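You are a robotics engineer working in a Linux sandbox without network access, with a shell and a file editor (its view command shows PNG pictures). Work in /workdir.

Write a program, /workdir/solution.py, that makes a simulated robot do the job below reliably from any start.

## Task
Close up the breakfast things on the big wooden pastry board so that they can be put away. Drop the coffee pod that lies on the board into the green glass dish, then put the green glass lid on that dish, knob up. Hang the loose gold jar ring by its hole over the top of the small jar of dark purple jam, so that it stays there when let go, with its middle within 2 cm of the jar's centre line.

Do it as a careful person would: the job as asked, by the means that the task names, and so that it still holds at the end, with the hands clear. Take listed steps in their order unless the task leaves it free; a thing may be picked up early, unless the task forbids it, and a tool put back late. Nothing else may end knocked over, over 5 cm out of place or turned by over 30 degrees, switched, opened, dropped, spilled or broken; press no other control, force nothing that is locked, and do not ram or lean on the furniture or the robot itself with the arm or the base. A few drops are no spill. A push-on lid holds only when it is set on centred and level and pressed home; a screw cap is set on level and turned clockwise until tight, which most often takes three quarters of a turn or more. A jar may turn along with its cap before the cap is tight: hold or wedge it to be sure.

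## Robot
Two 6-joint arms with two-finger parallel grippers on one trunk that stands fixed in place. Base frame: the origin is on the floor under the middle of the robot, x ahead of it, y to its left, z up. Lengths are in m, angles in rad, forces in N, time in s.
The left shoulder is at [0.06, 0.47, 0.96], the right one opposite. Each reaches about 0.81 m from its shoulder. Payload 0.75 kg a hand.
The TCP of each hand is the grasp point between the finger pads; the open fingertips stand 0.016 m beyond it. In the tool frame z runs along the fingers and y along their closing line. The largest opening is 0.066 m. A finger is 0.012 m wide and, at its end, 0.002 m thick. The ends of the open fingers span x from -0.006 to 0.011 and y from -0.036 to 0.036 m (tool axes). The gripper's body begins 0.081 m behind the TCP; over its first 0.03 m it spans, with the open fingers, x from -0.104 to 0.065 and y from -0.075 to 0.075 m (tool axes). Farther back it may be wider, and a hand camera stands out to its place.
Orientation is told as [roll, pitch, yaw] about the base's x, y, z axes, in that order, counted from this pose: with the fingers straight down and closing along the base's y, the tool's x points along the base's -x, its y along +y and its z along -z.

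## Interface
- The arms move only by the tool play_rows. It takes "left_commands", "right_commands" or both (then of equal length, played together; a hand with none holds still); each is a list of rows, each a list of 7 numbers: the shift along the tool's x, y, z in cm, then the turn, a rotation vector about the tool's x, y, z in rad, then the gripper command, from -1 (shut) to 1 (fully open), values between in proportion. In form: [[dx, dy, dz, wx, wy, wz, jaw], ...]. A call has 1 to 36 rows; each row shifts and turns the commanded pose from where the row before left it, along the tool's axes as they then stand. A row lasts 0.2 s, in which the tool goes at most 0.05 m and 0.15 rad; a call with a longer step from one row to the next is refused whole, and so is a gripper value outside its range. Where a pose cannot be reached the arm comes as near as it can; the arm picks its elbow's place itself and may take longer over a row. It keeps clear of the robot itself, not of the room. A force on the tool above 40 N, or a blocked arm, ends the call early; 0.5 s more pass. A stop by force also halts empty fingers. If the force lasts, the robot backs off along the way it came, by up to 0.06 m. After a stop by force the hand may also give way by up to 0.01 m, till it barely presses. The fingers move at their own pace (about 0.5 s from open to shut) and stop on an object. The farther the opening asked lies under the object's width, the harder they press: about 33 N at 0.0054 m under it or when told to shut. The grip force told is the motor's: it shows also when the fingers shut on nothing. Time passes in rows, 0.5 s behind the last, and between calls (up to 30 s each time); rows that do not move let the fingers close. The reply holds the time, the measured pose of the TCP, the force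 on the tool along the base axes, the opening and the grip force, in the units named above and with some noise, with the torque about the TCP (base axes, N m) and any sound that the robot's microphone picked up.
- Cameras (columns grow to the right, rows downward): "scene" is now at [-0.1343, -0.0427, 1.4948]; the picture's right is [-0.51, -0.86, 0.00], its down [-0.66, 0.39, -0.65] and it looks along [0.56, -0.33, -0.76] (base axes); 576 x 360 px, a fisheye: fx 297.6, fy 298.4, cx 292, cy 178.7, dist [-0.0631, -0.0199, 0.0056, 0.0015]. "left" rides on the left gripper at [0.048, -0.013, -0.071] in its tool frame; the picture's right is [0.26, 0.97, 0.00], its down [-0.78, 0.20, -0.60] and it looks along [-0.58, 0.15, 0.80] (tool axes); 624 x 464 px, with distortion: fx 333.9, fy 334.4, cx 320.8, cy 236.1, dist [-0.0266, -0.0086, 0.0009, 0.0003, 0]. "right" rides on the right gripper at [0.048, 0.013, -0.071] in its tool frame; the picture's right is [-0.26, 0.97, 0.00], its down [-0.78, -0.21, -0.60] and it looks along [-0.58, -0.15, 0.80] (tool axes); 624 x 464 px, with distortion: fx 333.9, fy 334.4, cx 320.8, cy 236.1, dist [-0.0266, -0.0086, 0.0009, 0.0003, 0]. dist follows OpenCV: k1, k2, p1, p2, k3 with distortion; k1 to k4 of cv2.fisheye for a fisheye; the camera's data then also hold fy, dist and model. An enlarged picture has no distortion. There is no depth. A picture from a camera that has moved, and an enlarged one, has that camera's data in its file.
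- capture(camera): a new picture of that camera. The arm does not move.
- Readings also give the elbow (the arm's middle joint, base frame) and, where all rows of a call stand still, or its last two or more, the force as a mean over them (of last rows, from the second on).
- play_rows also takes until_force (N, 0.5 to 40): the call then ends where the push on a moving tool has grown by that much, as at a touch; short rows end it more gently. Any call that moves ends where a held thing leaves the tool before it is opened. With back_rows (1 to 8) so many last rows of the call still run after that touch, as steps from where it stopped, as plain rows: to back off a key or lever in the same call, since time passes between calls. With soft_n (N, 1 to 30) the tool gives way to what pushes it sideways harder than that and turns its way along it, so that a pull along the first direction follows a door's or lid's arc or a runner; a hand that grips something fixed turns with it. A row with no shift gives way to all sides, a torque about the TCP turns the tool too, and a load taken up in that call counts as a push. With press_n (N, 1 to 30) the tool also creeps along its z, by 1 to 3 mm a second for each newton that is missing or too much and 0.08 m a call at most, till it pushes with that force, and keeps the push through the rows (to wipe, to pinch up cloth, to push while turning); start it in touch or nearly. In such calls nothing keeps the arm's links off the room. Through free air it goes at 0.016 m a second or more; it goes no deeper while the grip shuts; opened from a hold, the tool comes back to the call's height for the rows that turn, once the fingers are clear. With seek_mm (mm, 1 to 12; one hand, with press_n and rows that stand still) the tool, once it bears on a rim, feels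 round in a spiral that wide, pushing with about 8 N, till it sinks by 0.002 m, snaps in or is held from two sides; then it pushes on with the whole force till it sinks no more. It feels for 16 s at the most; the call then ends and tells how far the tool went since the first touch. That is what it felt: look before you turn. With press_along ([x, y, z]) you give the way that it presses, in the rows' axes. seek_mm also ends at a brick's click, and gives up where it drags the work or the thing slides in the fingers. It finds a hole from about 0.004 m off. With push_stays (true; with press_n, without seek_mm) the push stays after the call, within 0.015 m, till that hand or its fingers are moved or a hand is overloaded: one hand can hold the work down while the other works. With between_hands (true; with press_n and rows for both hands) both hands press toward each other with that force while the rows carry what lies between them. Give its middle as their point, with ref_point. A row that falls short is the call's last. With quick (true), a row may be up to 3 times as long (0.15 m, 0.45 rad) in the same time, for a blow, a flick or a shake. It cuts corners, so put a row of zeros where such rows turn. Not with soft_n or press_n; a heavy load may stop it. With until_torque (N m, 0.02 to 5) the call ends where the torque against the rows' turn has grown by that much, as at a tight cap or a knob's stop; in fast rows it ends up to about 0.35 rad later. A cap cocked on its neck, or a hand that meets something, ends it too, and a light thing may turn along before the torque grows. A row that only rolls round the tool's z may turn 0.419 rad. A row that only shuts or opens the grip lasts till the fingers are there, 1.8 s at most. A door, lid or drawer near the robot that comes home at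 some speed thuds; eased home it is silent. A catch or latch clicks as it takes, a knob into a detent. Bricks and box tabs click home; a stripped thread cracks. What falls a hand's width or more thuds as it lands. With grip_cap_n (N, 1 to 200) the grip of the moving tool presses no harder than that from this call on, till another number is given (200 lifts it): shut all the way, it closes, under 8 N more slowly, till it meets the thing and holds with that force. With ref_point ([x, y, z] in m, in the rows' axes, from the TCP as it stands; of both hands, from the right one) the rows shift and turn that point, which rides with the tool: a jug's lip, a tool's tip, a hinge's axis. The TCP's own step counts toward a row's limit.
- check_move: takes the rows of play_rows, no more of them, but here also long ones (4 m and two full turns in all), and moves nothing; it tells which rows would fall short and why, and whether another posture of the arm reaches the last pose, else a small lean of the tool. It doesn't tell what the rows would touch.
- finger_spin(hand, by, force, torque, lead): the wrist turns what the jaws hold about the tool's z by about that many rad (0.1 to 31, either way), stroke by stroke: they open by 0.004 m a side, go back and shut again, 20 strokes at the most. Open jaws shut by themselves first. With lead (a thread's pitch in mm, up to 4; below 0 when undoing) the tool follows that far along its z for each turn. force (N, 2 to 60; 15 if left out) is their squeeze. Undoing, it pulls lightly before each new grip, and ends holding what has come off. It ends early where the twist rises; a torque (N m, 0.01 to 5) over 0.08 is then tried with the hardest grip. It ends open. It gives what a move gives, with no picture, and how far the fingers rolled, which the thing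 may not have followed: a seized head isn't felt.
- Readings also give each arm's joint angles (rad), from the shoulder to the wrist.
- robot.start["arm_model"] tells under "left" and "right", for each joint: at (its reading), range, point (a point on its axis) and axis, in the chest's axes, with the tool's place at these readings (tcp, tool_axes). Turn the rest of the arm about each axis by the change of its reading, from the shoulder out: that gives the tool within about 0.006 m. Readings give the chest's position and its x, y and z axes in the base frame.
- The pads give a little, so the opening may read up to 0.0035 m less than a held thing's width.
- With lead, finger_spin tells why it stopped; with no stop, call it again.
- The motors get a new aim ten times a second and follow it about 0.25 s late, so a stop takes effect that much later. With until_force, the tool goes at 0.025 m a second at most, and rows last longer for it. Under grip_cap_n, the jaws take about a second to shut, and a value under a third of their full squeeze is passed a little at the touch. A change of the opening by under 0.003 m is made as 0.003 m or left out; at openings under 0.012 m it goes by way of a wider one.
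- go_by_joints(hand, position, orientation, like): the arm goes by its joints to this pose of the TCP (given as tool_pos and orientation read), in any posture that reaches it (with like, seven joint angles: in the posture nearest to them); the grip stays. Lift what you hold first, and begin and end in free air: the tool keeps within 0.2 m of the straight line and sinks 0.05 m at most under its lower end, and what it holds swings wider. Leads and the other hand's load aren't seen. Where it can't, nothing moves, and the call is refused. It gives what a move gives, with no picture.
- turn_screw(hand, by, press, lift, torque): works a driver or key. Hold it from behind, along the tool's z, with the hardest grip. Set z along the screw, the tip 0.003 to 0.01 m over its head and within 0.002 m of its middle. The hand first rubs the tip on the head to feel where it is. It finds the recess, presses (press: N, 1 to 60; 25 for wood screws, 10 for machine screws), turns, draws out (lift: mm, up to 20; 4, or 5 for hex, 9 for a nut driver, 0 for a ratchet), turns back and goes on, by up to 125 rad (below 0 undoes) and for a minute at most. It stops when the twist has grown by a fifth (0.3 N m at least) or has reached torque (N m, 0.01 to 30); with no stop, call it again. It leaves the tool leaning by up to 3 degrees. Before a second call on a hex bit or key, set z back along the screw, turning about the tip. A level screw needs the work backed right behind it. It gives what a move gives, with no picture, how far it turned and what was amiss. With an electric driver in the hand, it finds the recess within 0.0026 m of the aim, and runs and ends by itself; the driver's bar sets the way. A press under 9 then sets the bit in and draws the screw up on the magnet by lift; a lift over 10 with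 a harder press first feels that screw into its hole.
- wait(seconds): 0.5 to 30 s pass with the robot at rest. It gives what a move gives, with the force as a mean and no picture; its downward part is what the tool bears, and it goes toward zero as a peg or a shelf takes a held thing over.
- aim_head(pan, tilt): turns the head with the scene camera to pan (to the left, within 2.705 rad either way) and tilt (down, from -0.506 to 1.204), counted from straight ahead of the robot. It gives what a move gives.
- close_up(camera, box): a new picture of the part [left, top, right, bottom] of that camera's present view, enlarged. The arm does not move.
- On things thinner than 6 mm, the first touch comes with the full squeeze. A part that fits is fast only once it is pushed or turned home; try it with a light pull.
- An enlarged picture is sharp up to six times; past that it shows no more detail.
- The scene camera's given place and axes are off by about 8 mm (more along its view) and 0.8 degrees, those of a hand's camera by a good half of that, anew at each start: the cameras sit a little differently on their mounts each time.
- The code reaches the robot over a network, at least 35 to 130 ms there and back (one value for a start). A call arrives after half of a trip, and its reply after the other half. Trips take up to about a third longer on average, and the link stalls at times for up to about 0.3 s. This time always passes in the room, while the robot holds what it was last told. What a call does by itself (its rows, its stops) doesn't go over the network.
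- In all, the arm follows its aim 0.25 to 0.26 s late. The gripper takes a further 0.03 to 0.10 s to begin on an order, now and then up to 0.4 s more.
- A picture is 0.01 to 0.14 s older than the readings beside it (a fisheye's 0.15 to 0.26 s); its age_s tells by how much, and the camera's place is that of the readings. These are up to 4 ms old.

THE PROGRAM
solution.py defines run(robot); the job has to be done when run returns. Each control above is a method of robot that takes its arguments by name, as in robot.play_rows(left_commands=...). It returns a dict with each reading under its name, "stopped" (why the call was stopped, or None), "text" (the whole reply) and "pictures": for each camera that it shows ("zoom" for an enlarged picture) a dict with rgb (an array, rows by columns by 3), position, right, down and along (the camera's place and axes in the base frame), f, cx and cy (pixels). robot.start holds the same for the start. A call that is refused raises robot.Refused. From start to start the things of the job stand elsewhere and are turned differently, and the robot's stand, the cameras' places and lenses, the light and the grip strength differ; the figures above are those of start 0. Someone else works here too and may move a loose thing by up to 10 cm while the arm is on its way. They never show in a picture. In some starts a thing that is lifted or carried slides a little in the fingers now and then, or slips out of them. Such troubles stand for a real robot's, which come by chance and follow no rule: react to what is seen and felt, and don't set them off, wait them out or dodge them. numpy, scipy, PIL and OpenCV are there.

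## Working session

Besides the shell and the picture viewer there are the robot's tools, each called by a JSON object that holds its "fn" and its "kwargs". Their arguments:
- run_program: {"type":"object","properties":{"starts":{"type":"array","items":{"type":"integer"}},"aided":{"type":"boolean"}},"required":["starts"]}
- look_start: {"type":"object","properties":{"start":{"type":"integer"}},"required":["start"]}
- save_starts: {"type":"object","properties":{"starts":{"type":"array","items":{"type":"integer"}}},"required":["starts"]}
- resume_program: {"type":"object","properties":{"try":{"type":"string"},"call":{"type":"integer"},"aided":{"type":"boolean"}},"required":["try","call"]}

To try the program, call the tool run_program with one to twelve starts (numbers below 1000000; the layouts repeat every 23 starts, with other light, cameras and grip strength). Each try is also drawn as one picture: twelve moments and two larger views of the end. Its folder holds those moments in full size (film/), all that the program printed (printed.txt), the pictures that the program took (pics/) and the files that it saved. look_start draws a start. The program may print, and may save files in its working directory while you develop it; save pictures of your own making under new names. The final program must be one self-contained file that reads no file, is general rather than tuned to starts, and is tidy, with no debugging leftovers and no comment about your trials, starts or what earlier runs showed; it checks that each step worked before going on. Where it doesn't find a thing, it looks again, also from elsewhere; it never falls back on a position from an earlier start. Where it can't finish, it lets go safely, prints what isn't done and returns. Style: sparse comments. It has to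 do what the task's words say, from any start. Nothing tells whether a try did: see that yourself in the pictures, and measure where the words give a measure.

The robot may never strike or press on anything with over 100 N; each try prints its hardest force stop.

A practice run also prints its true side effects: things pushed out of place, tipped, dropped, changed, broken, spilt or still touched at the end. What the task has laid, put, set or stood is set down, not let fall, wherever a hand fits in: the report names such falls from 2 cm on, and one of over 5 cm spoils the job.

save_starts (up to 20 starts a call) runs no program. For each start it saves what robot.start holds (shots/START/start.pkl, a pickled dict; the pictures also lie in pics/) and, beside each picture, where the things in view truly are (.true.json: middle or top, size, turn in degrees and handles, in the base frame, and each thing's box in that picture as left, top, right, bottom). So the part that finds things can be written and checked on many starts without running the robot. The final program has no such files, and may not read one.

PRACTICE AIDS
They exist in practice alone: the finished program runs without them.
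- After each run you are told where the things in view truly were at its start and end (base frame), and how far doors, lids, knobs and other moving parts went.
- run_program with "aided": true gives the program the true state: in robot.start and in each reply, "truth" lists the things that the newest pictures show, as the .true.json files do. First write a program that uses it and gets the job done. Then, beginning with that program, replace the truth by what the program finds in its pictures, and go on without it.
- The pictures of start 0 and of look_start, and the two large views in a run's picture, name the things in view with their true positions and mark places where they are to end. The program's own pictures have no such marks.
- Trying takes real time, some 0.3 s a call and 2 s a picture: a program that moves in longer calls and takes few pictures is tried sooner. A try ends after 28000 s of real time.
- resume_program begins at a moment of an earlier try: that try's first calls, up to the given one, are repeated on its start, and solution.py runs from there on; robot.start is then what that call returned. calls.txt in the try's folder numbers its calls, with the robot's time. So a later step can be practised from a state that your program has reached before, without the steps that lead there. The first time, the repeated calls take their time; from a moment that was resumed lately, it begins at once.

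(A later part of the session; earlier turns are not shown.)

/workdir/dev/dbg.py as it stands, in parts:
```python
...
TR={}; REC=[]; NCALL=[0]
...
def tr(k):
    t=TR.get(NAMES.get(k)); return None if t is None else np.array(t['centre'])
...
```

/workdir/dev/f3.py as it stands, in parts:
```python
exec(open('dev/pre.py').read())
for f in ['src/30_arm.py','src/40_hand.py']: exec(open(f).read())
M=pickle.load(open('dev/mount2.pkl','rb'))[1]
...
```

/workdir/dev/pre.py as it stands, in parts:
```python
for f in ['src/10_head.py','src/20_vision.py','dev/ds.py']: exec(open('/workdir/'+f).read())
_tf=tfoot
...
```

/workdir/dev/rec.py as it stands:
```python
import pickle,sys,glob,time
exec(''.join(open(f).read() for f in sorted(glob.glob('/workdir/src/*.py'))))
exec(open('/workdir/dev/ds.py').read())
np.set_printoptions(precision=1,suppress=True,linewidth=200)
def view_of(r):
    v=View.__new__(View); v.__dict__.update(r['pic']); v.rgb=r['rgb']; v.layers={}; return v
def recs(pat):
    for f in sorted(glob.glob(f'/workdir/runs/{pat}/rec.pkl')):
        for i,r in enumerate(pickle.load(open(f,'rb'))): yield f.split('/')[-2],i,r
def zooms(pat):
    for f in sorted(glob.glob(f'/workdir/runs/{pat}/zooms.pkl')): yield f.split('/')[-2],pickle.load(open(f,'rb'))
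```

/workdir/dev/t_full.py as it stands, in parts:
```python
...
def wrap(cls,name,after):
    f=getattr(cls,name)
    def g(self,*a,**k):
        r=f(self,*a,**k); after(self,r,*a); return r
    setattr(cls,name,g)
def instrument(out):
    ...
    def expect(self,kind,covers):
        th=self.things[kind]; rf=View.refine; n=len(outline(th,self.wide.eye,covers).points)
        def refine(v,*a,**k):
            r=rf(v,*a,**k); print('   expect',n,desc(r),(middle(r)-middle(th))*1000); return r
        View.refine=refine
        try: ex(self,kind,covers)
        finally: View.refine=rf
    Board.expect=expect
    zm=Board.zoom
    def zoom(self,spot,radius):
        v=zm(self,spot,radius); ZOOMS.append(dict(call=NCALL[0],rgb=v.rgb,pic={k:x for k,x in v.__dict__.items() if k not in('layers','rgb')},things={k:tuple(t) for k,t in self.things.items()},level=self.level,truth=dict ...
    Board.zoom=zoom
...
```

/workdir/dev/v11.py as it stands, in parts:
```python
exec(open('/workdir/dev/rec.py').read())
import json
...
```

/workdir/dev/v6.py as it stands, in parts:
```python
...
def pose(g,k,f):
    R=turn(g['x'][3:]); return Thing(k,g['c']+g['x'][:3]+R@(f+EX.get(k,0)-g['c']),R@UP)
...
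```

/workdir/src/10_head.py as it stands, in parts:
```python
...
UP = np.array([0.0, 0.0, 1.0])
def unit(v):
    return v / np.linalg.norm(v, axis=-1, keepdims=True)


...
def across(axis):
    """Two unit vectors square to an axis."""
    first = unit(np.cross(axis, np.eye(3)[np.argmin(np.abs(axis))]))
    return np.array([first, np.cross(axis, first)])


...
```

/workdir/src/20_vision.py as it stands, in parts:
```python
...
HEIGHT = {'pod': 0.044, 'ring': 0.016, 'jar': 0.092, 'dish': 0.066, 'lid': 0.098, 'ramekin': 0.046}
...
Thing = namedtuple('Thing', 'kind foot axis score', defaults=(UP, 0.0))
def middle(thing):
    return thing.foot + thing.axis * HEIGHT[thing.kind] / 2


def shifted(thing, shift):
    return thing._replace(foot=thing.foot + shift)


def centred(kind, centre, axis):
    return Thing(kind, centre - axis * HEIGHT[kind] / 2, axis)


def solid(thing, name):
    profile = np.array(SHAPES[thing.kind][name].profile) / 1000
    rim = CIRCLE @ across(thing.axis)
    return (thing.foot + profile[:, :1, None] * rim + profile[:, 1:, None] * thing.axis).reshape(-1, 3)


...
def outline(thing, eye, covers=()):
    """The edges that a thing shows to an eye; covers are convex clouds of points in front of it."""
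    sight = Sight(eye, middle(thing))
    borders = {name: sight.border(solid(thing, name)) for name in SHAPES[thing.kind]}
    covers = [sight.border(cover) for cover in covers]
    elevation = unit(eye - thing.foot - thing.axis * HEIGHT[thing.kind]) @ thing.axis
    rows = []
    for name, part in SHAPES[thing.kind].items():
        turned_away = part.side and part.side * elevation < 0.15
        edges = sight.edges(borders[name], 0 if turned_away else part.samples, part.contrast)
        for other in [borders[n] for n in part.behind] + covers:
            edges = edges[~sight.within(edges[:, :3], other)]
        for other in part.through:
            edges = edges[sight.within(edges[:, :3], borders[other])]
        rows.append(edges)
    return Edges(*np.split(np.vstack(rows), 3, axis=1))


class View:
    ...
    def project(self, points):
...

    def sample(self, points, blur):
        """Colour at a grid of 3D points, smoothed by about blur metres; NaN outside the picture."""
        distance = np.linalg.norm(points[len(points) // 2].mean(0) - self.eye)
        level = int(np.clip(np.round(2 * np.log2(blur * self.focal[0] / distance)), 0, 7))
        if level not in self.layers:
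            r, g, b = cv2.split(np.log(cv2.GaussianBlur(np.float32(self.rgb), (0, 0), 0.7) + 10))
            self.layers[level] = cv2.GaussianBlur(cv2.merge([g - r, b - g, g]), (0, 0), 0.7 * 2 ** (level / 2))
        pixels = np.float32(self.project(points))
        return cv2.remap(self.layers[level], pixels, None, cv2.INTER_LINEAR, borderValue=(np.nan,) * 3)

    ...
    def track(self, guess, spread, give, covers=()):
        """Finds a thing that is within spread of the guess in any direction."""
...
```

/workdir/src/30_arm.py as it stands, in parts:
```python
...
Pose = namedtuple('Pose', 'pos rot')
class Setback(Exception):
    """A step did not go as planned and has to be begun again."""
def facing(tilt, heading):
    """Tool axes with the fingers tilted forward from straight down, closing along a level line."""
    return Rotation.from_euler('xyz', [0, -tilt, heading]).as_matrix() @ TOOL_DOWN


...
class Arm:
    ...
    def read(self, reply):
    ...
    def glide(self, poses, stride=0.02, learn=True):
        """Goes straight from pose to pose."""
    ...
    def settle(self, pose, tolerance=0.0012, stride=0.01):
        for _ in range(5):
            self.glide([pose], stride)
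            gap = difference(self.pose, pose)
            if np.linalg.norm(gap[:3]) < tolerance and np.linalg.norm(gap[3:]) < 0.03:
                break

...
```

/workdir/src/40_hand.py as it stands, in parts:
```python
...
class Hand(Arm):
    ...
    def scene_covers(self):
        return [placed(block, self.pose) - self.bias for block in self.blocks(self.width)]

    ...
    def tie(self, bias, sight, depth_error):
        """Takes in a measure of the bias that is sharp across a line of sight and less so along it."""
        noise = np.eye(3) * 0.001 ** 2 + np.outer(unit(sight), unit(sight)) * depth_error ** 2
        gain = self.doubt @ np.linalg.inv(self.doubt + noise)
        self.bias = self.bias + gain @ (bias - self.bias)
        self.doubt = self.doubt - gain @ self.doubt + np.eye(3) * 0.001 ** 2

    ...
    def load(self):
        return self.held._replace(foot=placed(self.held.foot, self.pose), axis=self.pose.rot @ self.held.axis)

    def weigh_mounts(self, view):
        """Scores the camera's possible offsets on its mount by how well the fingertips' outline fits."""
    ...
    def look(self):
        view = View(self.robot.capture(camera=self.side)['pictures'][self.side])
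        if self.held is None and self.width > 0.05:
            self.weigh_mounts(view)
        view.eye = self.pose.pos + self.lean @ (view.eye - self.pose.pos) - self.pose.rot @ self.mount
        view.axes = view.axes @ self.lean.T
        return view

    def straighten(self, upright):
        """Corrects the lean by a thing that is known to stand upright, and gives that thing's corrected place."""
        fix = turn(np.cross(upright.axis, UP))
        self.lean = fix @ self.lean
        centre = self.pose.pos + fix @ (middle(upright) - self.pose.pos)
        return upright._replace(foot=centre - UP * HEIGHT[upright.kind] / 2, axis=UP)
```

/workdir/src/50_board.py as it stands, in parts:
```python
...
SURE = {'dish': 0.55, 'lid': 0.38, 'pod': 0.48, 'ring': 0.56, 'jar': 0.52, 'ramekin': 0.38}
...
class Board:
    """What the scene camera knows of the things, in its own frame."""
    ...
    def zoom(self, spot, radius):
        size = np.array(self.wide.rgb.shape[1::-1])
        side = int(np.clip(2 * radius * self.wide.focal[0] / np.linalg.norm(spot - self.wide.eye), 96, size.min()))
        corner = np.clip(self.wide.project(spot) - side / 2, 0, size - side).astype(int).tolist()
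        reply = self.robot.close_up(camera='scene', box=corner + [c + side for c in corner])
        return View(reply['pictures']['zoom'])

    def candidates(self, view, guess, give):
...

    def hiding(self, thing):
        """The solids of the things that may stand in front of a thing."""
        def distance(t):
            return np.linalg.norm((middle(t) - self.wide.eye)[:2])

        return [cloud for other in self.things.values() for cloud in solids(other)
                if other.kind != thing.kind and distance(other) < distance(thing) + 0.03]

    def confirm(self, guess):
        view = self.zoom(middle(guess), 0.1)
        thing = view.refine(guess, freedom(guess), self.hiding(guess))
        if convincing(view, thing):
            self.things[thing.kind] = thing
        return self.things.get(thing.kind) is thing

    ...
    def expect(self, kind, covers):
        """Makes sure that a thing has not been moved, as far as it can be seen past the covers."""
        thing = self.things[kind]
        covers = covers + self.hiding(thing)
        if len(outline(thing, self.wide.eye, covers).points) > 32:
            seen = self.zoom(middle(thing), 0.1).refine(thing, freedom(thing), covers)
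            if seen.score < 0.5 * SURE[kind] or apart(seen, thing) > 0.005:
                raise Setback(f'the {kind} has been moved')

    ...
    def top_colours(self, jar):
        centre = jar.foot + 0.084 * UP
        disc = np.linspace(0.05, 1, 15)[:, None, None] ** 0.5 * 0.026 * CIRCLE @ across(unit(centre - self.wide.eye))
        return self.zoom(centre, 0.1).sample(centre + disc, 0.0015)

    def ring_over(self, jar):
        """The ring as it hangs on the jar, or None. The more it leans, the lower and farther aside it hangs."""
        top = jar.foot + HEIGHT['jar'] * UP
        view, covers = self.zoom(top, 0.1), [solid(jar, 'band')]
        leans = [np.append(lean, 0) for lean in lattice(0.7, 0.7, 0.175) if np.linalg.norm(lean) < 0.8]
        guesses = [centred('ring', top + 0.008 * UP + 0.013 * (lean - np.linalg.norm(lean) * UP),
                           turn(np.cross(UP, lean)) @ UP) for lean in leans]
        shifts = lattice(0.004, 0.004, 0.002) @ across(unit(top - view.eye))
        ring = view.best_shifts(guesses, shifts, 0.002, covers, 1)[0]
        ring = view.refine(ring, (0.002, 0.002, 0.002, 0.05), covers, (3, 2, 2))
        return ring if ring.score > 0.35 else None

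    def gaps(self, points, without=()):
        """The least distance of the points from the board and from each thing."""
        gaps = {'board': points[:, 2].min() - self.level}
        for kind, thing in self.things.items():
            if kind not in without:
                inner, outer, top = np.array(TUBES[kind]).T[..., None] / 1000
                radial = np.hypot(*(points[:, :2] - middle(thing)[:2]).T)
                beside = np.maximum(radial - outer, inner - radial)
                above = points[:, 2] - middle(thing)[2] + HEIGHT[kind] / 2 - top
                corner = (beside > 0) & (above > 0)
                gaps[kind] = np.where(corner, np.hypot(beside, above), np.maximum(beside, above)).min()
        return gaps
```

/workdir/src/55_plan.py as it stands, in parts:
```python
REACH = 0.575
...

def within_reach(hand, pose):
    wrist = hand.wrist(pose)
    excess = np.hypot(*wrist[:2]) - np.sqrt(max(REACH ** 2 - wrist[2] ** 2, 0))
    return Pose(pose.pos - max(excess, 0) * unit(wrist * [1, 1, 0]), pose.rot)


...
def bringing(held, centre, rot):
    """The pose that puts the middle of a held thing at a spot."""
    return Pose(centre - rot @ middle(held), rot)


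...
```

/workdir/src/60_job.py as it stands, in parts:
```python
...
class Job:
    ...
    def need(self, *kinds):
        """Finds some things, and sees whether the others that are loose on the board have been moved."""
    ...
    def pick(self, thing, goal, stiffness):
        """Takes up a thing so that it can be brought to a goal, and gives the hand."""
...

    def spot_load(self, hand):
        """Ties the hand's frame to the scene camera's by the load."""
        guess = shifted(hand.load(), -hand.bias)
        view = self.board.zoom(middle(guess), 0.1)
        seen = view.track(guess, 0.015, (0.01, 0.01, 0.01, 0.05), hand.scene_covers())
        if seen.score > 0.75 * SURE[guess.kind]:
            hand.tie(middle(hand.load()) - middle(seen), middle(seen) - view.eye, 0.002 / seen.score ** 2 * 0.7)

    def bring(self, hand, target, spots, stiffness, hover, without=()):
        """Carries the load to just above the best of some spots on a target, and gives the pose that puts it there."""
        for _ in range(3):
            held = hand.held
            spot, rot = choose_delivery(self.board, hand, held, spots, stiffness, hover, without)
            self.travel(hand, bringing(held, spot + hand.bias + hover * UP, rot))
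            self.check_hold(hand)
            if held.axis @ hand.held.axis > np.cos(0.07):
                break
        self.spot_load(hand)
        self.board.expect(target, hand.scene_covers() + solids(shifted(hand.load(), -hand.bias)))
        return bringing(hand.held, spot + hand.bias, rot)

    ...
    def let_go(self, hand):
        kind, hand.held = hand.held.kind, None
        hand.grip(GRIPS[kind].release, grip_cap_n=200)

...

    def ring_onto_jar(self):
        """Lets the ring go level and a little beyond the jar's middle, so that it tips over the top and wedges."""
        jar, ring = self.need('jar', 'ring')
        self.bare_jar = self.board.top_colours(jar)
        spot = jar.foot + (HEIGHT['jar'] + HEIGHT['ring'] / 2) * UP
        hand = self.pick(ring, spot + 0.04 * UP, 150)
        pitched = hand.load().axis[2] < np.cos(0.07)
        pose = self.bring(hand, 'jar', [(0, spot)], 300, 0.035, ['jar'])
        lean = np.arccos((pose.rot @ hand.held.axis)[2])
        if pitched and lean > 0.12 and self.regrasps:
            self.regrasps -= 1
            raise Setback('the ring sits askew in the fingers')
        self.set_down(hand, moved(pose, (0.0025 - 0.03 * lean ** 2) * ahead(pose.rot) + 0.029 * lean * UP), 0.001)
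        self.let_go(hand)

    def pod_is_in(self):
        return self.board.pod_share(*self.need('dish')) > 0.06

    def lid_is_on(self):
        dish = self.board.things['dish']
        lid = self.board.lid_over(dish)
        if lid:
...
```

View /workdir/pics/a.png

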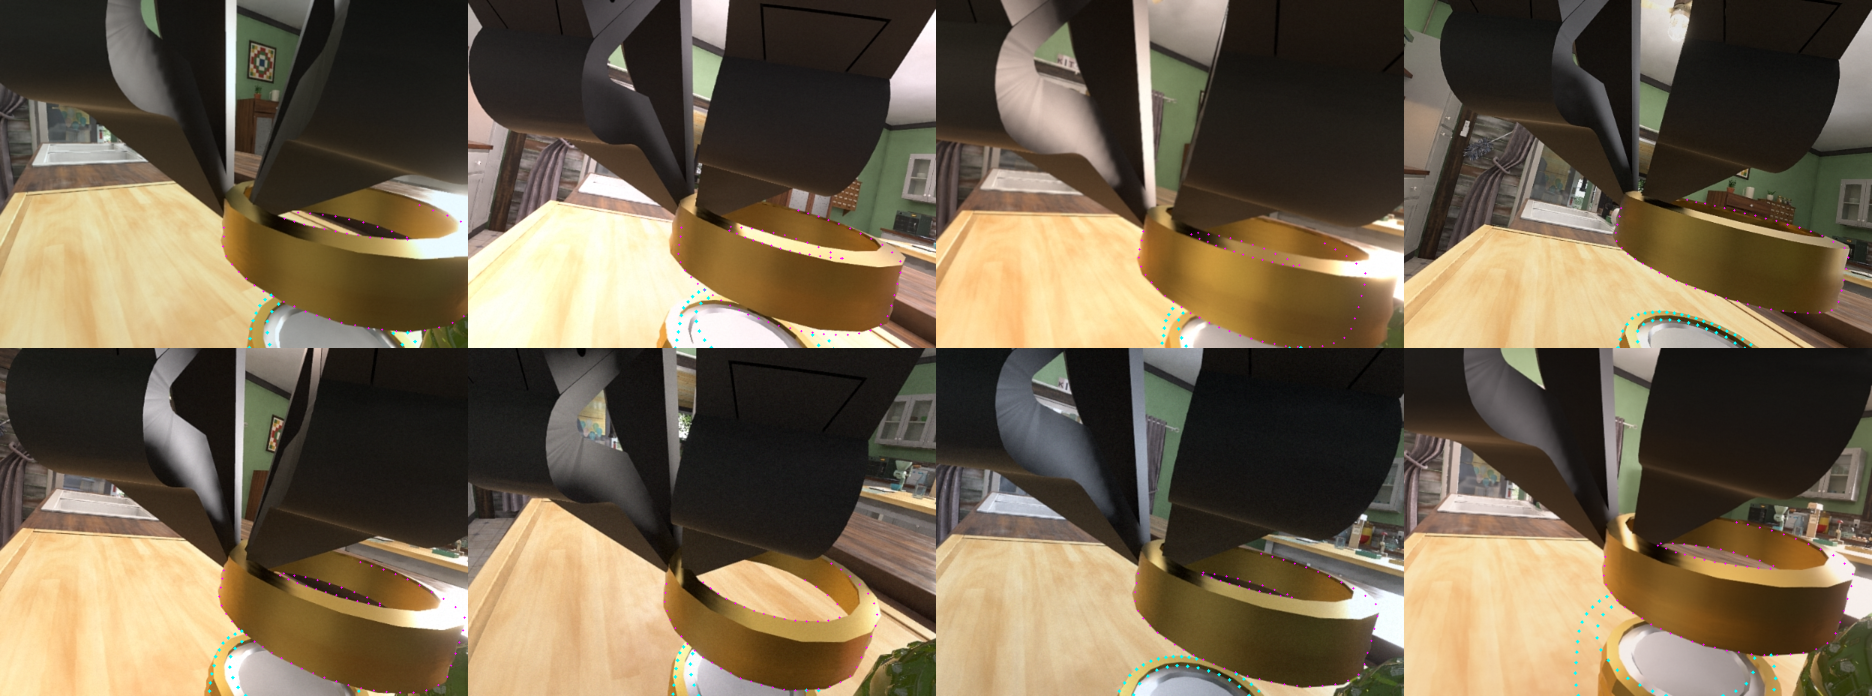

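```bash
cd /workdir; cp -r src /tmp/src_bak1; python3 - <<'E'
import re
def sub(f,a,b):
    s=open(f).read(); assert s.count(a)==1,(f,a,s.count(a)); open(f,'w').write(s.replace(a,b))
sub('src/20_vision.py','''def shifted(thing, shift):''','''def top(thing):
    return thing.foot + thing.axis * HEIGHT[thing.kind]


def shifted(thing, shift):''')
sub('src/20_vision.py',"unit(eye - thing.foot - thing.axis * HEIGHT[thing.kind]) @ thing.axis","unit(eye - top(thing)) @ thing.axis")
sub('src/20_vision.py','''    def sample(self, points, blur):''','''    def box(self, spot, radius):
        """The square part of the picture around a spot."""
        size = np.array(self.rgb.shape[1::-1])
        side = int(np.clip(2 * radius * self.focal[0] / np.linalg.norm(spot - self.eye), 96, size.min()))
        corner = np.clip(self.project(spot) - side / 2, 0, size - side).astype(int).tolist()
        return corner + [c + side for c in corner]

    def sample(self, points, blur):''')
sub('src/50_board.py','''        size = np.array(self.wide.rgb.shape[1::-1])
        side = int(np.clip(2 * radius * self.wide.focal[0] / np.linalg.norm(spot - self.wide.eye), 96, size.min()))
        corner = np.clip(self.wide.project(spot) - side / 2, 0, size - side).astype(int).tolist()
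        reply = self.robot.close_up(camera='scene', box=corner + [c + side for c in corner])
        return View(reply['pictures']['zoom'])
''','''        return View(self.robot.close_up(camera='scene', box=self.wide.box(spot, radius))['pictures']['zoom'])
''')
sub('src/50_board.py','''    def hiding(self, thing):
        """The solids of the things that may stand in front of a thing."""
        def distance(t):
            return np.linalg.norm((middle(t) - self.wide.eye)[:2])
''','''    def hiding(self, thing, eye):
        """The solids of the things that may stand between an eye and a thing."""
        def distance(t):
            return np.linalg.norm((middle(t) - eye)[:2])
''')
sub('src/50_board.py',"self.hiding(guess))","self.hiding(guess, view.eye))")
sub('src/50_board.py',"covers + self.hiding(thing)","covers + self.hiding(thing, self.wide.eye)")
sub('src/50_board.py','''        top = jar.foot + HEIGHT['jar'] * UP
        view, covers = self.zoom(top, 0.1), [solid(jar, 'band')]''','''        view, covers = self.zoom(top(jar), 0.1), [solid(jar, 'band')]''')
sub('src/50_board.py',"centred('ring', top + 0.008","centred('ring', top(jar) + 0.008")
sub('src/50_board.py',"across(unit(top - view.eye))","across(unit(top(jar) - view.eye))")
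sub('src/50_board.py',"inner, outer, top = np","inner, outer, height = np")
sub('src/50_board.py',"HEIGHT[kind] / 2 - top","HEIGHT[kind] / 2 - height")
sub('src/40_hand.py','''            self.weigh_mounts(view)
        view.eye = self.pose.pos + self.lean @ (view.eye - self.pose.pos) - self.pose.rot @ self.mount
        view.axes = view.axes @ self.lean.T
        return view
''','''            self.weigh_mounts(view)
        return self.corrected(view)

    def corrected(self, view):
        view.eye = self.pose.pos + self.lean @ (view.eye - self.pose.pos) - self.pose.rot @ self.mount
        view.axes = view.axes @ self.lean.T
        return view

    def zoom(self, spot, radius):
        """An enlarged view of a spot, in the scene camera's frame."""
        box = self.look().box(spot + self.bias, radius)
        view = self.corrected(View(self.robot.close_up(camera=self.side, box=box)['pictures']['zoom']))
        view.eye = view.eye - self.bias
        return view
''')
sub('src/55_plan.py','''def within_reach(hand, pose):
    wrist = hand.wrist(pose)
    excess = np.hypot(*wrist[:2]) - np.sqrt(max(REACH ** 2 - wrist[2] ** 2, 0))
    return Pose(pose.pos - max(excess, 0) * unit(wrist * [1, 1, 0]), pose.rot)
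''','''def within_reach(hand, pose, reach=REACH):
    wrist = hand.wrist(pose)
    excess = np.hypot(*wrist[:2]) - np.sqrt(max(reach ** 2 - wrist[2] ** 2, 0))
    return Pose(pose.pos - max(excess, 0) * unit(wrist * [1, 1, 0]), pose.rot)


def side_post(hand, spot):
    """A pose from which a hand's camera sees a spot from the side."""
    place = np.array([spot[0], spot[1] + 0.25 * np.sign(hand.shoulder[1]), 1.16])
    for _ in range(3):
        post = within_reach(hand, Pose(place, facing(0.7, np.arctan2(*(spot - place)[1::-1]))), 0.555)
        place = post.pos
    return post
''')
sub('src/60_job.py','''    def spot_load(self, hand):
        """Ties the hand's frame to the scene camera's by the load."""
        guess = shifted(hand.load(), -hand.bias)
        view = self.board.zoom(middle(guess), 0.1)
        seen = view.track(guess, 0.015, (0.01, 0.01, 0.01, 0.05), hand.scene_covers())
        if seen.score > 0.75 * SURE[guess.kind]:
            hand.tie(middle(hand.load()) - middle(seen), middle(seen) - view.eye, 0.002 / seen.score ** 2 * 0.7)
''','''    def watch(self, hand, thing):
        """Turns a free hand's camera on a thing from the side, and tells whether it sees the thing."""
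        hand.glide([side_post(hand, top(thing))], 0.03)
        for spread in (0.04, 0.006):
            view = hand.zoom(top(thing), 0.08 + 2 * spread)
            seen = view.track(thing, spread, (0.015, 0.015, 0.015, 0.04), self.board.hiding(thing, view.eye))
            if seen.score < 0.75 * SURE[thing.kind]:
                return False
            hand.bias = top(hand.straighten(shifted(seen, hand.bias))) - top(thing)
        return True

    def spot_load(self, hand, camera, spread):
        """Ties the hand's frame to the scene camera's by the load, as another camera sees it."""
        guess = shifted(hand.load(), -hand.bias)
        view = camera.zoom(middle(guess), 0.1)
        covers = hand.scene_covers() + (self.board.hiding(guess, view.eye) if guess.kind == 'ring' else [])
        seen = view.track(guess, spread, (spread, spread, spread, 0.05), covers)
        if seen.score > 0.75 * SURE[guess.kind]:
            hand.tie(middle(hand.load()) - middle(seen), middle(seen) - view.eye, 0.002 / seen.score ** 2)
        return seen
''')
sub('src/60_job.py',"        self.spot_load(hand)\n","        self.spot_load(hand, self.board, 0.015)\n")
s=open('src/60_job.py').read()
a=s.index("    def ring_onto_jar"); b=s.index("    def pod_is_in")
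s=s[:a]+'''    def ring_onto_jar(self):
        """The ring only wedges on the jar's top if it is let go level and centred, so the free hand watches too."""
        jar, ring = self.need('jar', 'ring')
        self.bare_jar = self.board.top_colours(jar)
        spot = top(jar) + HEIGHT['ring'] / 2 * UP
        hand = self.pick(ring, spot + 0.04 * UP, 150)
        cameras = [self.board] + [other for other in self.hands if other is not hand and self.watch(other, jar)]
        pitched = hand.load().axis[2] < np.cos(0.07)
        rot = self.bring(hand, 'jar', [(0, spot)], 300, 0.035, ['jar']).rot
        lean = np.arccos((rot @ hand.held.axis)[2])
        if pitched and lean > 0.12 and self.regrasps:
            self.regrasps -= 1
            raise Setback('the ring sits askew in the fingers')
        self.spot_load(hand, cameras[-1], 0.012)
        for hover in (0.015, 0.006, 0.002):
            hand.settle(bringing(hand.held, spot + hand.bias + (hover + 0.029 * lean) * UP, rot), 0.0008)
            for camera in cameras:
                self.spot_load(hand, camera, 0.004)
        self.let_go(hand)

'''+s[b:]
open('src/60_job.py','w').write(s)
sub('dev/t_full.py',"    zm=Board.zoom\n","""    wrap(Job,'spot_load',lambda s,r,h,c,sp: h.held.kind=='ring' and TR and print('   REL',type(c).__name__,'seen',(middle(r)-top(s.board.things['jar']))*1000,'est',(middle(h.load())-h.bias-top(s.board.things['jar']))*1000,'true',(tr('ring')-tr('jar'))*1000-[0,0,46],'ax',r.axis[:2]*57.3,h.load().axis[:2]*57.3,TR['jar ring']['tilt'],'%.2f'%r.score))
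    zm=Board.zoom
""")
E
./mk.sh t_full
```

```text
(no output)
```

{"fn": "run_program", "kwargs": {"starts": [3,19,12,6], "aided": true}}

```text
start 3: the program ran to its end; ended at 247 s after 257 calls; force stops 0; side effects: none; picture: runs/037_start3/film.png
truly, at the start (base frame, m): coffee pod middle [0.441, 0.235, 0.956], turned 0.0 degrees; candy dish middle [0.461, 0.015, 0.967], turned 0.0 degrees; candy dish lid middle [0.461, -0.135, 0.983], turned 0.0 degrees; jar ring middle [0.443, 0.14, 0.942], turned 0.0 degrees; preserve jar middle [0.536, 0.13, 0.98], turned 0.0 degrees; ramekin middle [0.531, 0.245, 0.957], turned 0.0 degrees
truly, at the end (base frame, m): candy dish middle [0.461, 0.015, 0.967], turned 0.0 degrees; candy dish lid middle [0.46, 0.014, 1.049], turned 28.0 degrees; jar ring middle [0.533, 0.119, 1.023], turned -39.0 degrees; preserve jar middle [0.536, 0.13, 0.98], turned 0.0 degrees; ramekin middle [0.544, 0.255, 0.957], turned 3.0 degrees
truly, parts that move: island top drawer slides from 0 (shut) to 410 (open) mm: 0 at the start, 0 to 0 on the way, 0 at the end
pod [ 34. -76.] [7. 1. 9.] 0 -> [ 7.  1. -4.] 0 | 0.16
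SB 72 the right arm was stopped: stopped in row 5 (right hand): the held thing left the tool; the commanded pose is 
lid [46. 41.] [  -1. -149.   16.] 0 -> [  -1. -149.   16.] 0 | None
lid [47. 64.] [-1. -1. 82.] 0 -> [-1. -1. 82.] 0 | [ 0. -0. 82.] 1 0.67
ring [ 28. -25.] [ 0.  2. 61.] 4 -> [-51.  60. -38.] 180 | None
cov 0.0
ring [ 25. -87.] [ 0. -3. 59.] 168 -> [ -3. -11.  43.] 142 | [ -3. -10.  43.] 39 0.80
cov 0.46
Done.

start 19: the program ran to its end; ended at 159 s after 174 calls; force stops 0; side effects: none; picture: runs/037_start19/film.png
truly, at the start (base frame, m): coffee pod middle [0.555, 0.159, 0.956], turned 0.0 degrees; candy dish middle [0.575, -0.061, 0.967], turned 0.0 degrees; candy dish lid middle [0.575, -0.211, 0.983], turned 0.0 degrees; jar ring middle [0.557, 0.064, 0.942], turned 0.0 degrees; preserve jar middle [0.65, 0.054, 0.98], turned 0.0 degrees
truly, at the end (base frame, m): candy dish middle [0.575, -0.061, 0.967], turned 0.0 degrees; candy dish lid middle [0.571, -0.059, 1.049], turned 18.0 degrees; jar ring middle [0.645, 0.054, 1.026], turned -29.0 degrees; preserve jar middle [0.65, 0.054, 0.98], turned 0.0 degrees
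truly, parts that move: island top drawer slides from 0 (shut) to 410 (open) mm: 0 at the start, 0 to 0 on the way, 0 at the end
pod [ 64. -60.] [-12.  18.  36.] 0 -> [ 6. -8. -5.] 82 | 0.17
SB 66 the lid has been moved
lid -> [  25. -133.   16.] 0 | None
lid [56. 51.] [-4.  0. 86.] 3 -> [-4.  2. 82.] 0 | [-1.  1. 79.] 0 0.69
ring [ 64. -35.] [ 0.  0. 59.] 9 -> [-5.  0. 46.] 31 | [-8.  0. 46.] 33 0.81
cov 0.56
Done.

start 12: the program ran to its end; ended at 201 s after 222 calls; force stops 0; side effects: none; picture: runs/037_start12/film.png
truly, at the start (base frame, m): coffee pod middle [0.555, 0.226, 0.956], turned 0.0 degrees; candy dish middle [0.575, 0.006, 0.967], turned 0.0 degrees; candy dish lid middle [0.575, -0.144, 0.983], turned 0.0 degrees; jar ring middle [0.557, 0.131, 0.942], turned 0.0 degrees; preserve jar middle [0.65, 0.121, 0.98], turned 0.0 degrees
truly, at the end (base frame, m): candy dish middle [0.575, 0.006, 0.967], turned 0.0 degrees; candy dish lid middle [0.572, 0.003, 1.049], turned 2.0 degrees; jar ring middle [0.652, 0.118, 1.028], turned -136.0 degrees; preserve jar middle [0.65, 0.121, 0.98], turned 0.0 degrees
truly, parts that move: island top drawer slides from 0 (shut) to 410 (open) mm: 0 at the start, 0 to 0 on the way, 0 at the end
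pod [ 52. -62.] [ 2.  7. 31.] 3 -> [11. -1. -4.] 0 | 0.17
lid [65. 54.] [-3. -1. 85.] 2 -> [-3. -3. 82.] 0 | [-0. -2. 79.] 1 0.59
ring [ 49. -30.] [-4.  1. 67.] 3 -> [-115.   84.  -38.] 0 | None
cov 0.0
ring [ 49. -23.] [ 1. -2. 57.] 3 -> [ 2. -3. 48.] 17 | [ 0. -1. 48.] 14 0.72
cov 0.44
Done.

start 6: the program ran to its end; ended at 138 s after 157 calls; force stops 0; side effects: none; picture: runs/037_start6/film.png
truly, at the start (base frame, m): coffee pod middle [0.389, 0.235, 0.956], turned 0.0 degrees; candy dish middle [0.409, 0.015, 0.967], turned 0.0 degrees; candy dish lid middle [0.409, -0.135, 0.983], turned 0.0 degrees; jar ring middle [0.391, 0.14, 0.942], turned 0.0 degrees; preserve jar middle [0.484, 0.13, 0.98], turned 0.0 degrees; ramekin middle [0.479, 0.245, 0.957], turned 0.0 degrees
truly, at the end (base frame, m): candy dish middle [0.409, 0.015, 0.967], turned 0.0 degrees; candy dish lid middle [0.408, 0.017, 1.049], turned 38.0 degrees; jar ring middle [0.476, 0.132, 1.025], turned 34.0 degrees; preserve jar middle [0.484, 0.13, 0.98], turned 0.0 degrees; ramekin middle [0.479, 0.245, 0.957], turned 0.0 degrees
truly, parts that move: island top drawer slides from 0 (shut) to 410 (open) mm: 0 at the start, 0 to 0 on the way, 0 at the end
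pod [ 25. -85.] [-4.  0. 13.] 8 -> [-3.  2. -4.] 0 | 0.16
lid [43. 81.] [-1.  1. 84.] 1 -> [-1.  2. 82.] 0 | [-4.  1. 82.] 1 0.70
ring [ 31. -28.] [ 0.  1. 57.] 2 -> [-8.  2. 45.] 37 | [-10.   1.  45.] 36 0.75
cov 0.32
Done.
```

```bash
cd /workdir; for s in 3 19 12 6; do echo == $s; sed -n '/PICK ring/,$p' runs/037_start$s/log.txt | grep -v "hand  ring mid=\[.* 9[0-9][0-9]\.[0-9]*\] " | grep -v "scene ring"| cut -c1-175 | head -34; done
```

```text
== 3
PICK ring 123
   expect 91 ring mid=[440.6 141.7 935.1] ax=[-0.1  0.1] sc=0.79 err=[-2.4  1.7 -6.9] ttilt=0 [ 0.1 -0.   0. ]
    27 hand  ring mid=[453.8 140.9 964. ] ax=[-8.6 10.3] sc=0.87 err=[2.8 0.9 1. ] ttilt=15 d [ 8.3 -7.   2.8]
  w left [ 40.  -41.2] 0.0022 held [  0.4 -30.9  14.5] bias [4.5 0.2 9.1] lean [ 1.5 -0.9 -0. ]
    28 scene jar mid=[532.9 135.3 976.2] ax=[-0.5  0.6] sc=0.69 err=[-3.1  5.3 -3.8] ttilt=0 d [-2.   4.5  3.2]
    29 scene jar mid=[535.6 129.9 974.4] ax=[-0.7 -0.7] sc=0.77 err=[-0.4 -0.1 -5.6] ttilt=0 d [ 0.7 -0.9  1.4]
    30 hand  ring mid=[ 542.4  130.1 1071.5] ax=[-3.3  1.6] sc=0.85 err=[-1.6 -0.9  0.5] ttilt=4 d [-0.  -0.1  1.3]
   REL Board seen [ 7.1 -0.2 44.3] est [ 5.9 -0.5 44.9] true [ 8.  1. 45.] ax [-3.8  1.4] [-3.3  1.6] 4 0.75
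   expect 98 jar mid=[534.9 130.8 973. ] ax=[0.6 0.2] sc=0.74 err=[-1.1  0.8 -7. ] ttilt=0 [-0. -0.  0.]
   REL Hand seen [ 6.  -5.9 45.8] est [ 7.2 -1.3 44.4] true [ 8.  1. 45.] ax [-3.1  0.5] [-3.3  1.6] 4 0.74
   REL Board seen [ 0.1  0.9 25.7] est [ 0.7  0.6 25. ] true [ 2.  2. 25.] ax [-3.9  1.4] [-3.   1.6] 4 0.64
   REL Hand seen [ 0.3 -1.8 24.6] est [ 0.8  0.1 24.3] true [ 2.  2. 25.] ax [-3.   1.3] [-3.   1.6] 4 0.79
   REL Board seen [-0.6  2.  17.5] est [ 0.   1.8 16.9] true [ 0.  3. 18.] ax [-3.5  1.7] [-3.   1.5] 4 0.64
   REL Hand seen [-0.3 -0.1 17.5] est [ 0.1  1.4 16.9] true [ 0.  3. 18.] ax [-3.6  1.3] [-3.   1.5] 4 0.79
   REL Board seen [-0.4  0.4 15.1] est [ 0.2  0.4 14.8] true [ 0.  1. 15.] ax [-4.3  2. ] [-3.4  1.7] 4 0.59
   REL Hand seen [-0.1 -1.6 15.3] est [ 0.3  0.1 14.7] true [ 0.  2. 15.] ax [-3.9  1.6] [-3.4  1.7] 4 0.78
LETGO 173 ring ring [ 28. -25.] [ 0.  2. 61.] 4 0.002
ring [ 28. -25.] [ 0.  2. 61.] 4 -> [-51.  60. -38.] 180 | None
cov 0.0
PICK ring 189
   expect 41 ring mid=[484.1 191.4 935.1] ax=[-0. -0.] sc=0.78 err=[-0.9  1.4 -6.9] ttilt=180 [0.1 0.2 0. ]
  w left [ 39.7 -32.3] 0.002 held [ 3.7 33.3 15.9] bias [2.8 1.8 8.3] lean [ 2.  -2.3  0. ]
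    43 scene jar mid=[536.8 134.4 971. ] ax=[0.4 0.3] sc=0.69 err=[ 0.8  4.4 -9. ] ttilt=0 d [ 1.9  3.7 -2. ]
    44 scene jar mid=[534.2 127.9 975. ] ax=[-0.3 -0. ] sc=0.79 err=[-1.8 -2.1 -5. ] ttilt=0 d [-0.7 -2.9  2. ]
    45 hand  ring mid=[ 541.1  133.4 1074.7] ax=[-5.9  8.2] sc=0.64 err=[ 4.1 -0.6  6.7] ttilt=176 d [3.2 1.  6.2]
    46 hand  ring mid=[ 520.   144.5 1069.7] ax=[-0.4 -1.2] sc=0.66 err=[ 0.  -0.5  5.7] ttilt=167 d [-3.5  1.1  0.2]
   REL Board seen [-1.6 19.1 28.2] est [-13.2  16.2  36.5] true [-16.  15.  38.] ax [ 6.7 -7. ] [-0.4 -1.2] 167 0.61
   expect 80 jar mid=[534.8 130.8 973. ] ax=[0.6 0.3] sc=0.73 err=[-1.2  0.8 -7. ] ttilt=0 [-0.  0.  0.]
   REL Hand seen [-14.8  18.3  34.8] est [-14.9  16.   36. ] true [-16.  15.  38.] ax [ 0.1 -7.7] [-0.4 -1.2] 167 0.52
   REL Board seen [-2.   1.  19.9] est [-1.4  1.  20.8] true [-1. -1. 24.] ax [-0.1 -1.9] [-0.5 -1.3] 167 0.52
   REL Hand seen [-0.7  0.9 21.7] est [-0.9  1.  21.3] true [-1. -1. 24.] ax [-0.7 -7.1] [-0.5 -1.3] 167 0.51
   REL Board seen [-0.8  0.7 12.7] est [-0.5  0.6 13.2] true [-1. -2. 17.] ax [ 0.8 -1.5] [-0.5 -1.1] 167 0.49
   REL Hand seen [-0.9  0.6 14.1] est [-0.8  0.7 13.8] true [-1. -2. 17.] ax [-1.8 -3.1] [-0.5 -1.1] 167 0.50
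   REL Board seen [ 0.3 -0.7  9.6] est [-0.  -0.6  9.9] true [ 0. -3. 13.] ax [ 1.  -2.1] [-0.4 -1.1] 168 0.55
== 19
PICK ring 113
   expect 60 ring mid=[564.1  52.2 939.8] ax=[-0.2  0. ] sc=0.72 err=[  7.1 -11.8  -2.2] ttilt=0 [-0.4 -0.5  0. ]
  w left [ 58.1 -18.5] 0.005 held [  9.3 -31.7  12.3] bias [-0.2 19.5  0.5] lean [-0.4 -0.9 -0. ]
    24 scene jar mid=[646.2  54.9 986.7] ax=[-1.3 -0.5] sc=0.40 err=[-3.8  0.9  6.7] ttilt=0 d [-13.2  13.    8.9]
    25 scene jar mid=[657.6  38.5 979.1] ax=[-0.3 -0.2] sc=0.74 err=[  7.6 -15.5  -0.9] ttilt=0 d [-1.8 -3.4  1.3]
    26 hand  ring mid=[ 657.2   62.8 1065.7] ax=[-4.2  0.8] sc=0.88 err=[ 7.2  1.8 -5.3] ttilt=9 d [ 2.1 -0.1 -3.4]
   REL Board seen [-3.4  7.6 45.9] est [-2.5  7.4 45.2] true [ 0.  7. 45.] ax [-8.7  3.3] [-4.2  0.8] 9 0.77
   expect 100 jar mid=[659.3  41.9 977.8] ax=[-0.2  0.1] sc=0.72 err=[  9.3 -12.1  -2.2] ttilt=0 [-0.1 -0.  -0. ]
   REL Hand seen [ 1.6 11.4 43.1] est [-0.4  7.9 44.2] true [ 0.  7. 45.] ax [-7.   3.5] [-4.2  0.8] 9 0.77
   REL Board seen [ 1.  -0.1 27.2] est [ 0.8  0.2 27. ] true [ 1.  0. 28.] ax [-7.   2.1] [-4.1  0.7] 9 0.68
   REL Hand seen [-0.1  0.8 26.5] est [ 0.1  0.4 26.8] true [ 1.  0. 28.] ax [-6.8  3.7] [-4.1  0.7] 9 0.78
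   REL Board seen [ 0.2 -0.9 16.6] est [ 0.  -0.8 16.1] true [ 0. -1. 16.] ax [-6.1  2.2] [-3.9  0.7] 8 0.73
   REL Hand seen [ 0.2  0.6 15. ] est [-0.2 -0.7 15.7] true [ 0. -1. 16.] ax [-6.2  3.4] [-3.9  0.7] 8 0.69
   REL Board seen [ 0.3 -0.2 12.9] est [ 0.1 -0.  12.5] true [ 0.  0. 13.] ax [-6.   2.4] [-4.   0.8] 9 0.74
   REL Hand seen [ 0.2  1.5 11.5] est [-0.2  0.2 12.2] true [ 0.  0. 13.] ax [-5.9  3.3] [-4.   0.8] 9 0.72
LETGO 163 ring ring [ 64. -35.] [ 0.  0. 59.] 9 0.0018
ring [ 64. -35.] [ 0.  0. 59.] 9 -> [-5.  0. 46.] 31 | [-8.  0. 46.] 33 0.81
cov 0.56
Done.
== 12
PICK ring 107
   expect 91 ring mid=[565.7 124.4 949.8] ax=[-0.5  0.2] sc=0.75 err=[ 8.7 -6.6  7.8] ttilt=0 [-0.  0.  0.]
  w left [ 55.7 -48. ] 0.0017 held [  7.  -30.3  15.1] bias [-14.    2.1 -10.4] lean [-2.3  1.6  0. ]
    23 scene jar mid=[635.8 113.6 954.5] ax=[-0.4  0.3] sc=0.62 err=[-14.2  -7.4 -25.5] ttilt=0 d [-25.9  -2.1 -33.2]
    24 scene jar mid=[663.7 116.6 988.6] ax=[-2.2  2.1] sc=0.50 err=[13.7 -4.4  8.6] ttilt=0 d [2.  0.9 0.9]
    25 hand  ring mid=[ 636.3  121.1 1068.1] ax=[-1.8  0.7] sc=0.82 err=[-2.7 -3.9 -0.9] ttilt=3 d [ 0.1 -0.1 -0. ]
   REL Board seen [-11.9   3.6  41.6] est [-12.2   3.5  42. ] true [-11.   4.  44.] ax [-4.2  2.1] [-1.8  0.7] 3 0.71
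   expect 87 jar mid=[661.7 115.7 987.7] ax=[-0.5  0.3] sc=0.69 err=[11.7 -5.3  7.7] ttilt=0 [ 0.  0. -0.]
   REL Hand seen [-16.1   4.9  39.1] est [-12.2   3.5  42. ] true [-12.   4.  44.] ax [-3.5 -0.4] [-1.8  0.7] 3 0.28
   REL Board seen [-0.3 -0.  24.1] est [ 0.   0.1 23.7] true [ 1.  0. 24.] ax [-3.7  2. ] [-1.8  0.5] 3 0.73
   REL Hand seen [ 1.8 -2.5 19.3] est [ 2.5 -0.5 20.1] true [ 1.  0. 24.] ax [-0.   4.1] [-1.8  0.5] 3 0.42
   REL Board seen [-0.2  2.3 26.5] est [ 0.3  2.1 25.5] true [-1.  2. 29.] ax [-5.1  2.3] [-2.5  0.8] 4 0.74
   REL Hand seen [ 2.5 -1.9 18.8] est [ 2.6  0.4 20.7] true [-1.  2. 29.] ax [-0.4  3.9] [-2.5  0.8] 4 0.42
   REL Board seen [ 1.1  1.2 17.3] est [ 1.4  0.6 15.2] true [-4.  1. 21.] ax [-4.3  2.5] [-2.1  1. ] 3 0.73
   REL Hand seen [ 2.7 -0.5 13.9] est [ 2.5  0.1 14.3] true [-4.  1. 21.] ax [-5.6 -1. ] [-2.1  1. ] 3 0.43
LETGO 157 ring ring [ 49. -30.] [-4.  1. 67.] 3 0.0017
ring [ 49. -30.] [-4.  1. 67.] 3 -> [-115.   84.  -38.] 0 | None
cov 0.0
PICK ring 173
   expect 90 ring mid=[545.9 198.  949.7] ax=[-0.2  0.1] sc=0.75 err=[10.9 -7.   7.7] ttilt=0 [-0.  0.  0.]
  w left [ 52.7 -49.6] 0.0063 held [  4.6 -31.6   8.2] bias [-12.5   3.6 -10.1] lean [-2.8  1.4  0. ]
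    38 scene jar mid=[665.  114.7 988.4] ax=[-1.   0.8] sc=0.35 err=[15.  -6.3  8.4] ttilt=0 d [ 3.3 -1.   0.7]
    39 hand  ring mid=[ 639.2  127.3 1065.6] ax=[-1.  1.] sc=0.87 err=[ 1.2 -1.7 -0.4] ttilt=2 d [ 0.6 -0.3 -0.5]
   REL Board seen [-10.9  10.4  39.5] est [-11.   10.2  39.7] true [-12.   8.  40.] ax [-3.   1.8] [-1.  1.] 2 0.71
   expect 88 jar mid=[661.6 115.7 987.7] ax=[-0.5  0.4] sc=0.69 err=[11.6 -5.3  7.7] ttilt=0 [-0. -0. -0.]
   REL Board seen [-12.8  10.   40.5] est [-11.7  10.2  39.9] true [-12.   8.  40.] ax [-3.   1.6] [-1.  1.] 2 0.68
   REL Board seen [ 1.4 -1.  25.2] est [ 1.6 -0.9 24.9] true [ 1. -3. 25.] ax [-3.1  2.2] [-1.2  1.3] 3 0.71
   REL Board seen [-0.   0.6 10.5] est [ 0.3  0.7 10. ] true [ 0. -1.  9.] ax [-2.9  2.2] [-1.3  1.1] 3 0.73
   REL Board seen [ 0.8 -0.1 12.2] est [ 0.9 -0.1 11.7] true [ 1. -2. 11.] ax [-2.6  2. ] [-1.2  1.2] 3 0.73
LETGO 211 ring ring [ 49. -23.] [ 1. -2. 57.] 3 0.0063
ring [ 49. -23.] [ 1. -2. 57.] 3 -> [ 2. -3. 48.] 17 | [ 0. -1. 48.] 14 0.72
cov 0.44
Done.
== 6
PICK ring 99
   expect 91 ring mid=[399.  147.3 941.6] ax=[-0.3 -0.1] sc=0.81 err=[ 8.   7.3 -0.4] ttilt=0 [-0.  0.  0.]
  w left [ 37.4 -43.6] 0.0034 held [  0.8 -31.9  11.2] bias [-13.3 -13.6  -2.1] lean [-4.   2.4  0. ]
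    24 scene jar mid=[504.9 135.4 971.6] ax=[-0.4  0.9] sc=0.66 err=[20.9  5.4 -8.4] ttilt=0 d [11.6 -0.6 -8. ]
    25 scene jar mid=[492.5 131.5 981.9] ax=[-0.1  0.4] sc=0.81 err=[8.5 1.5 1.9] ttilt=0 d [-0.9 -4.5  2.4]
    26 hand  ring mid=[ 481.   124.2 1063.9] ax=[-1.1  1.2] sc=0.88 err=[ 0.  -5.8 -1.1] ttilt=1 d [ 0.2  0.1 -0.5]
   REL Board seen [-3.5 -0.8 38.3] est [-2.4 -0.5 37.8] true [-3.  0. 39.] ax [-1.9  1.3] [-1.1  1.2] 1 0.74
   expect 81 jar mid=[493.4 136.  979.6] ax=[ 0.1 -0. ] sc=0.70 err=[ 9.4  6.  -0.4] ttilt=0 [ 0.1  0.  -0. ]
   REL Hand seen [-3.2  5.6 36.4] est [-3.7  0.6 38. ] true [-3.  0. 39.] ax [0.1 0.2] [-1.1  1.2] 1 0.84
   REL Board seen [-0.3 -2.2 25. ] est [-0.2 -1.7 24.7] true [ 1. -1. 26.] ax [-2.  2.] [-1.3  1.7] 2 0.73
   REL Hand seen [ 0.1 -2.  24.7] est [ 0.1 -1.8 24.6] true [ 1. -1. 26.] ax [-0.4  0.4] [-1.3  1.7] 2 0.82
   REL Board seen [-0.1 -0.5 18.4] est [ 0.2 -0.5 17.9] true [ 1.  0. 19.] ax [-2.   2.3] [-1.6  1.8] 2 0.70
   REL Hand seen [ 0.4 -1.5 18.2] est [ 0.5 -0.7 17.9] true [ 1.  0. 19.] ax [-1.   0.6] [-1.6  1.8] 2 0.81
   REL Board seen [-0.3 -0.1 11.4] est [-0.1 -0.1 10.9] true [ 0.  1. 11.] ax [-1.5  1.8] [-1.1  1.5] 2 0.72
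   REL Hand seen [-0.5 -1.7 11.1] est [-0.2 -0.4 10.7] true [ 0.  1. 11.] ax [-0.5  0.6] [-1.1  1.5] 2 0.79
LETGO 146 ring ring [ 31. -28.] [ 0.  1. 57.] 2 0.0034
ring [ 31. -28.] [ 0.  1. 57.] 2 -> [-8.  2. 45.] 37 | [-10.   1.  45.] 36 0.75
cov 0.32
Done.
```

```bash
cd /workdir; cat > dev/v12.py <<'E'
exec(open('/workdir/dev/rec.py').read())
ims=[]; W=int(sys.argv[2]); C=int(sys.argv[1])
for a in sys.argv[3:]:
    pat,ix=a.split(':'); R=[r for _,_,r in recs(pat)]
    for i in ix.split(','):
        r=R[int(i)]; v=view_of(r); t=Thing(*r['found']); im=np.ascontiguousarray(r['rgb']).copy()
        for p in v.project(outline(t,v.eye,r['covers']).points): cv2.circle(im,tuple(int(x) for x in p),2,(0,255,255),-1)
        if v.axes[1,2]>0: im=im[::-1,::-1]
        im=cv2.resize(im,(W,W),interpolation=cv2.INTER_AREA); cv2.putText(im,f'{pat} {i} {t.score:.2f}',(3,14),0,0.45,(0,255,255)); ims.append(im)
while len(ims)%C: ims.append(ims[0]*0)
cv2.imwrite('/workdir/pics/a.png',np.vstack([np.hstack(ims[i:i+C]) for i in range(0,len(ims),C)])[...,::-1])
E
python3 dev/v12.py 4 400 037_start12:23,24,29,33 037_start19:24,25,34 037_start3:38
```

```text
(no output)
```

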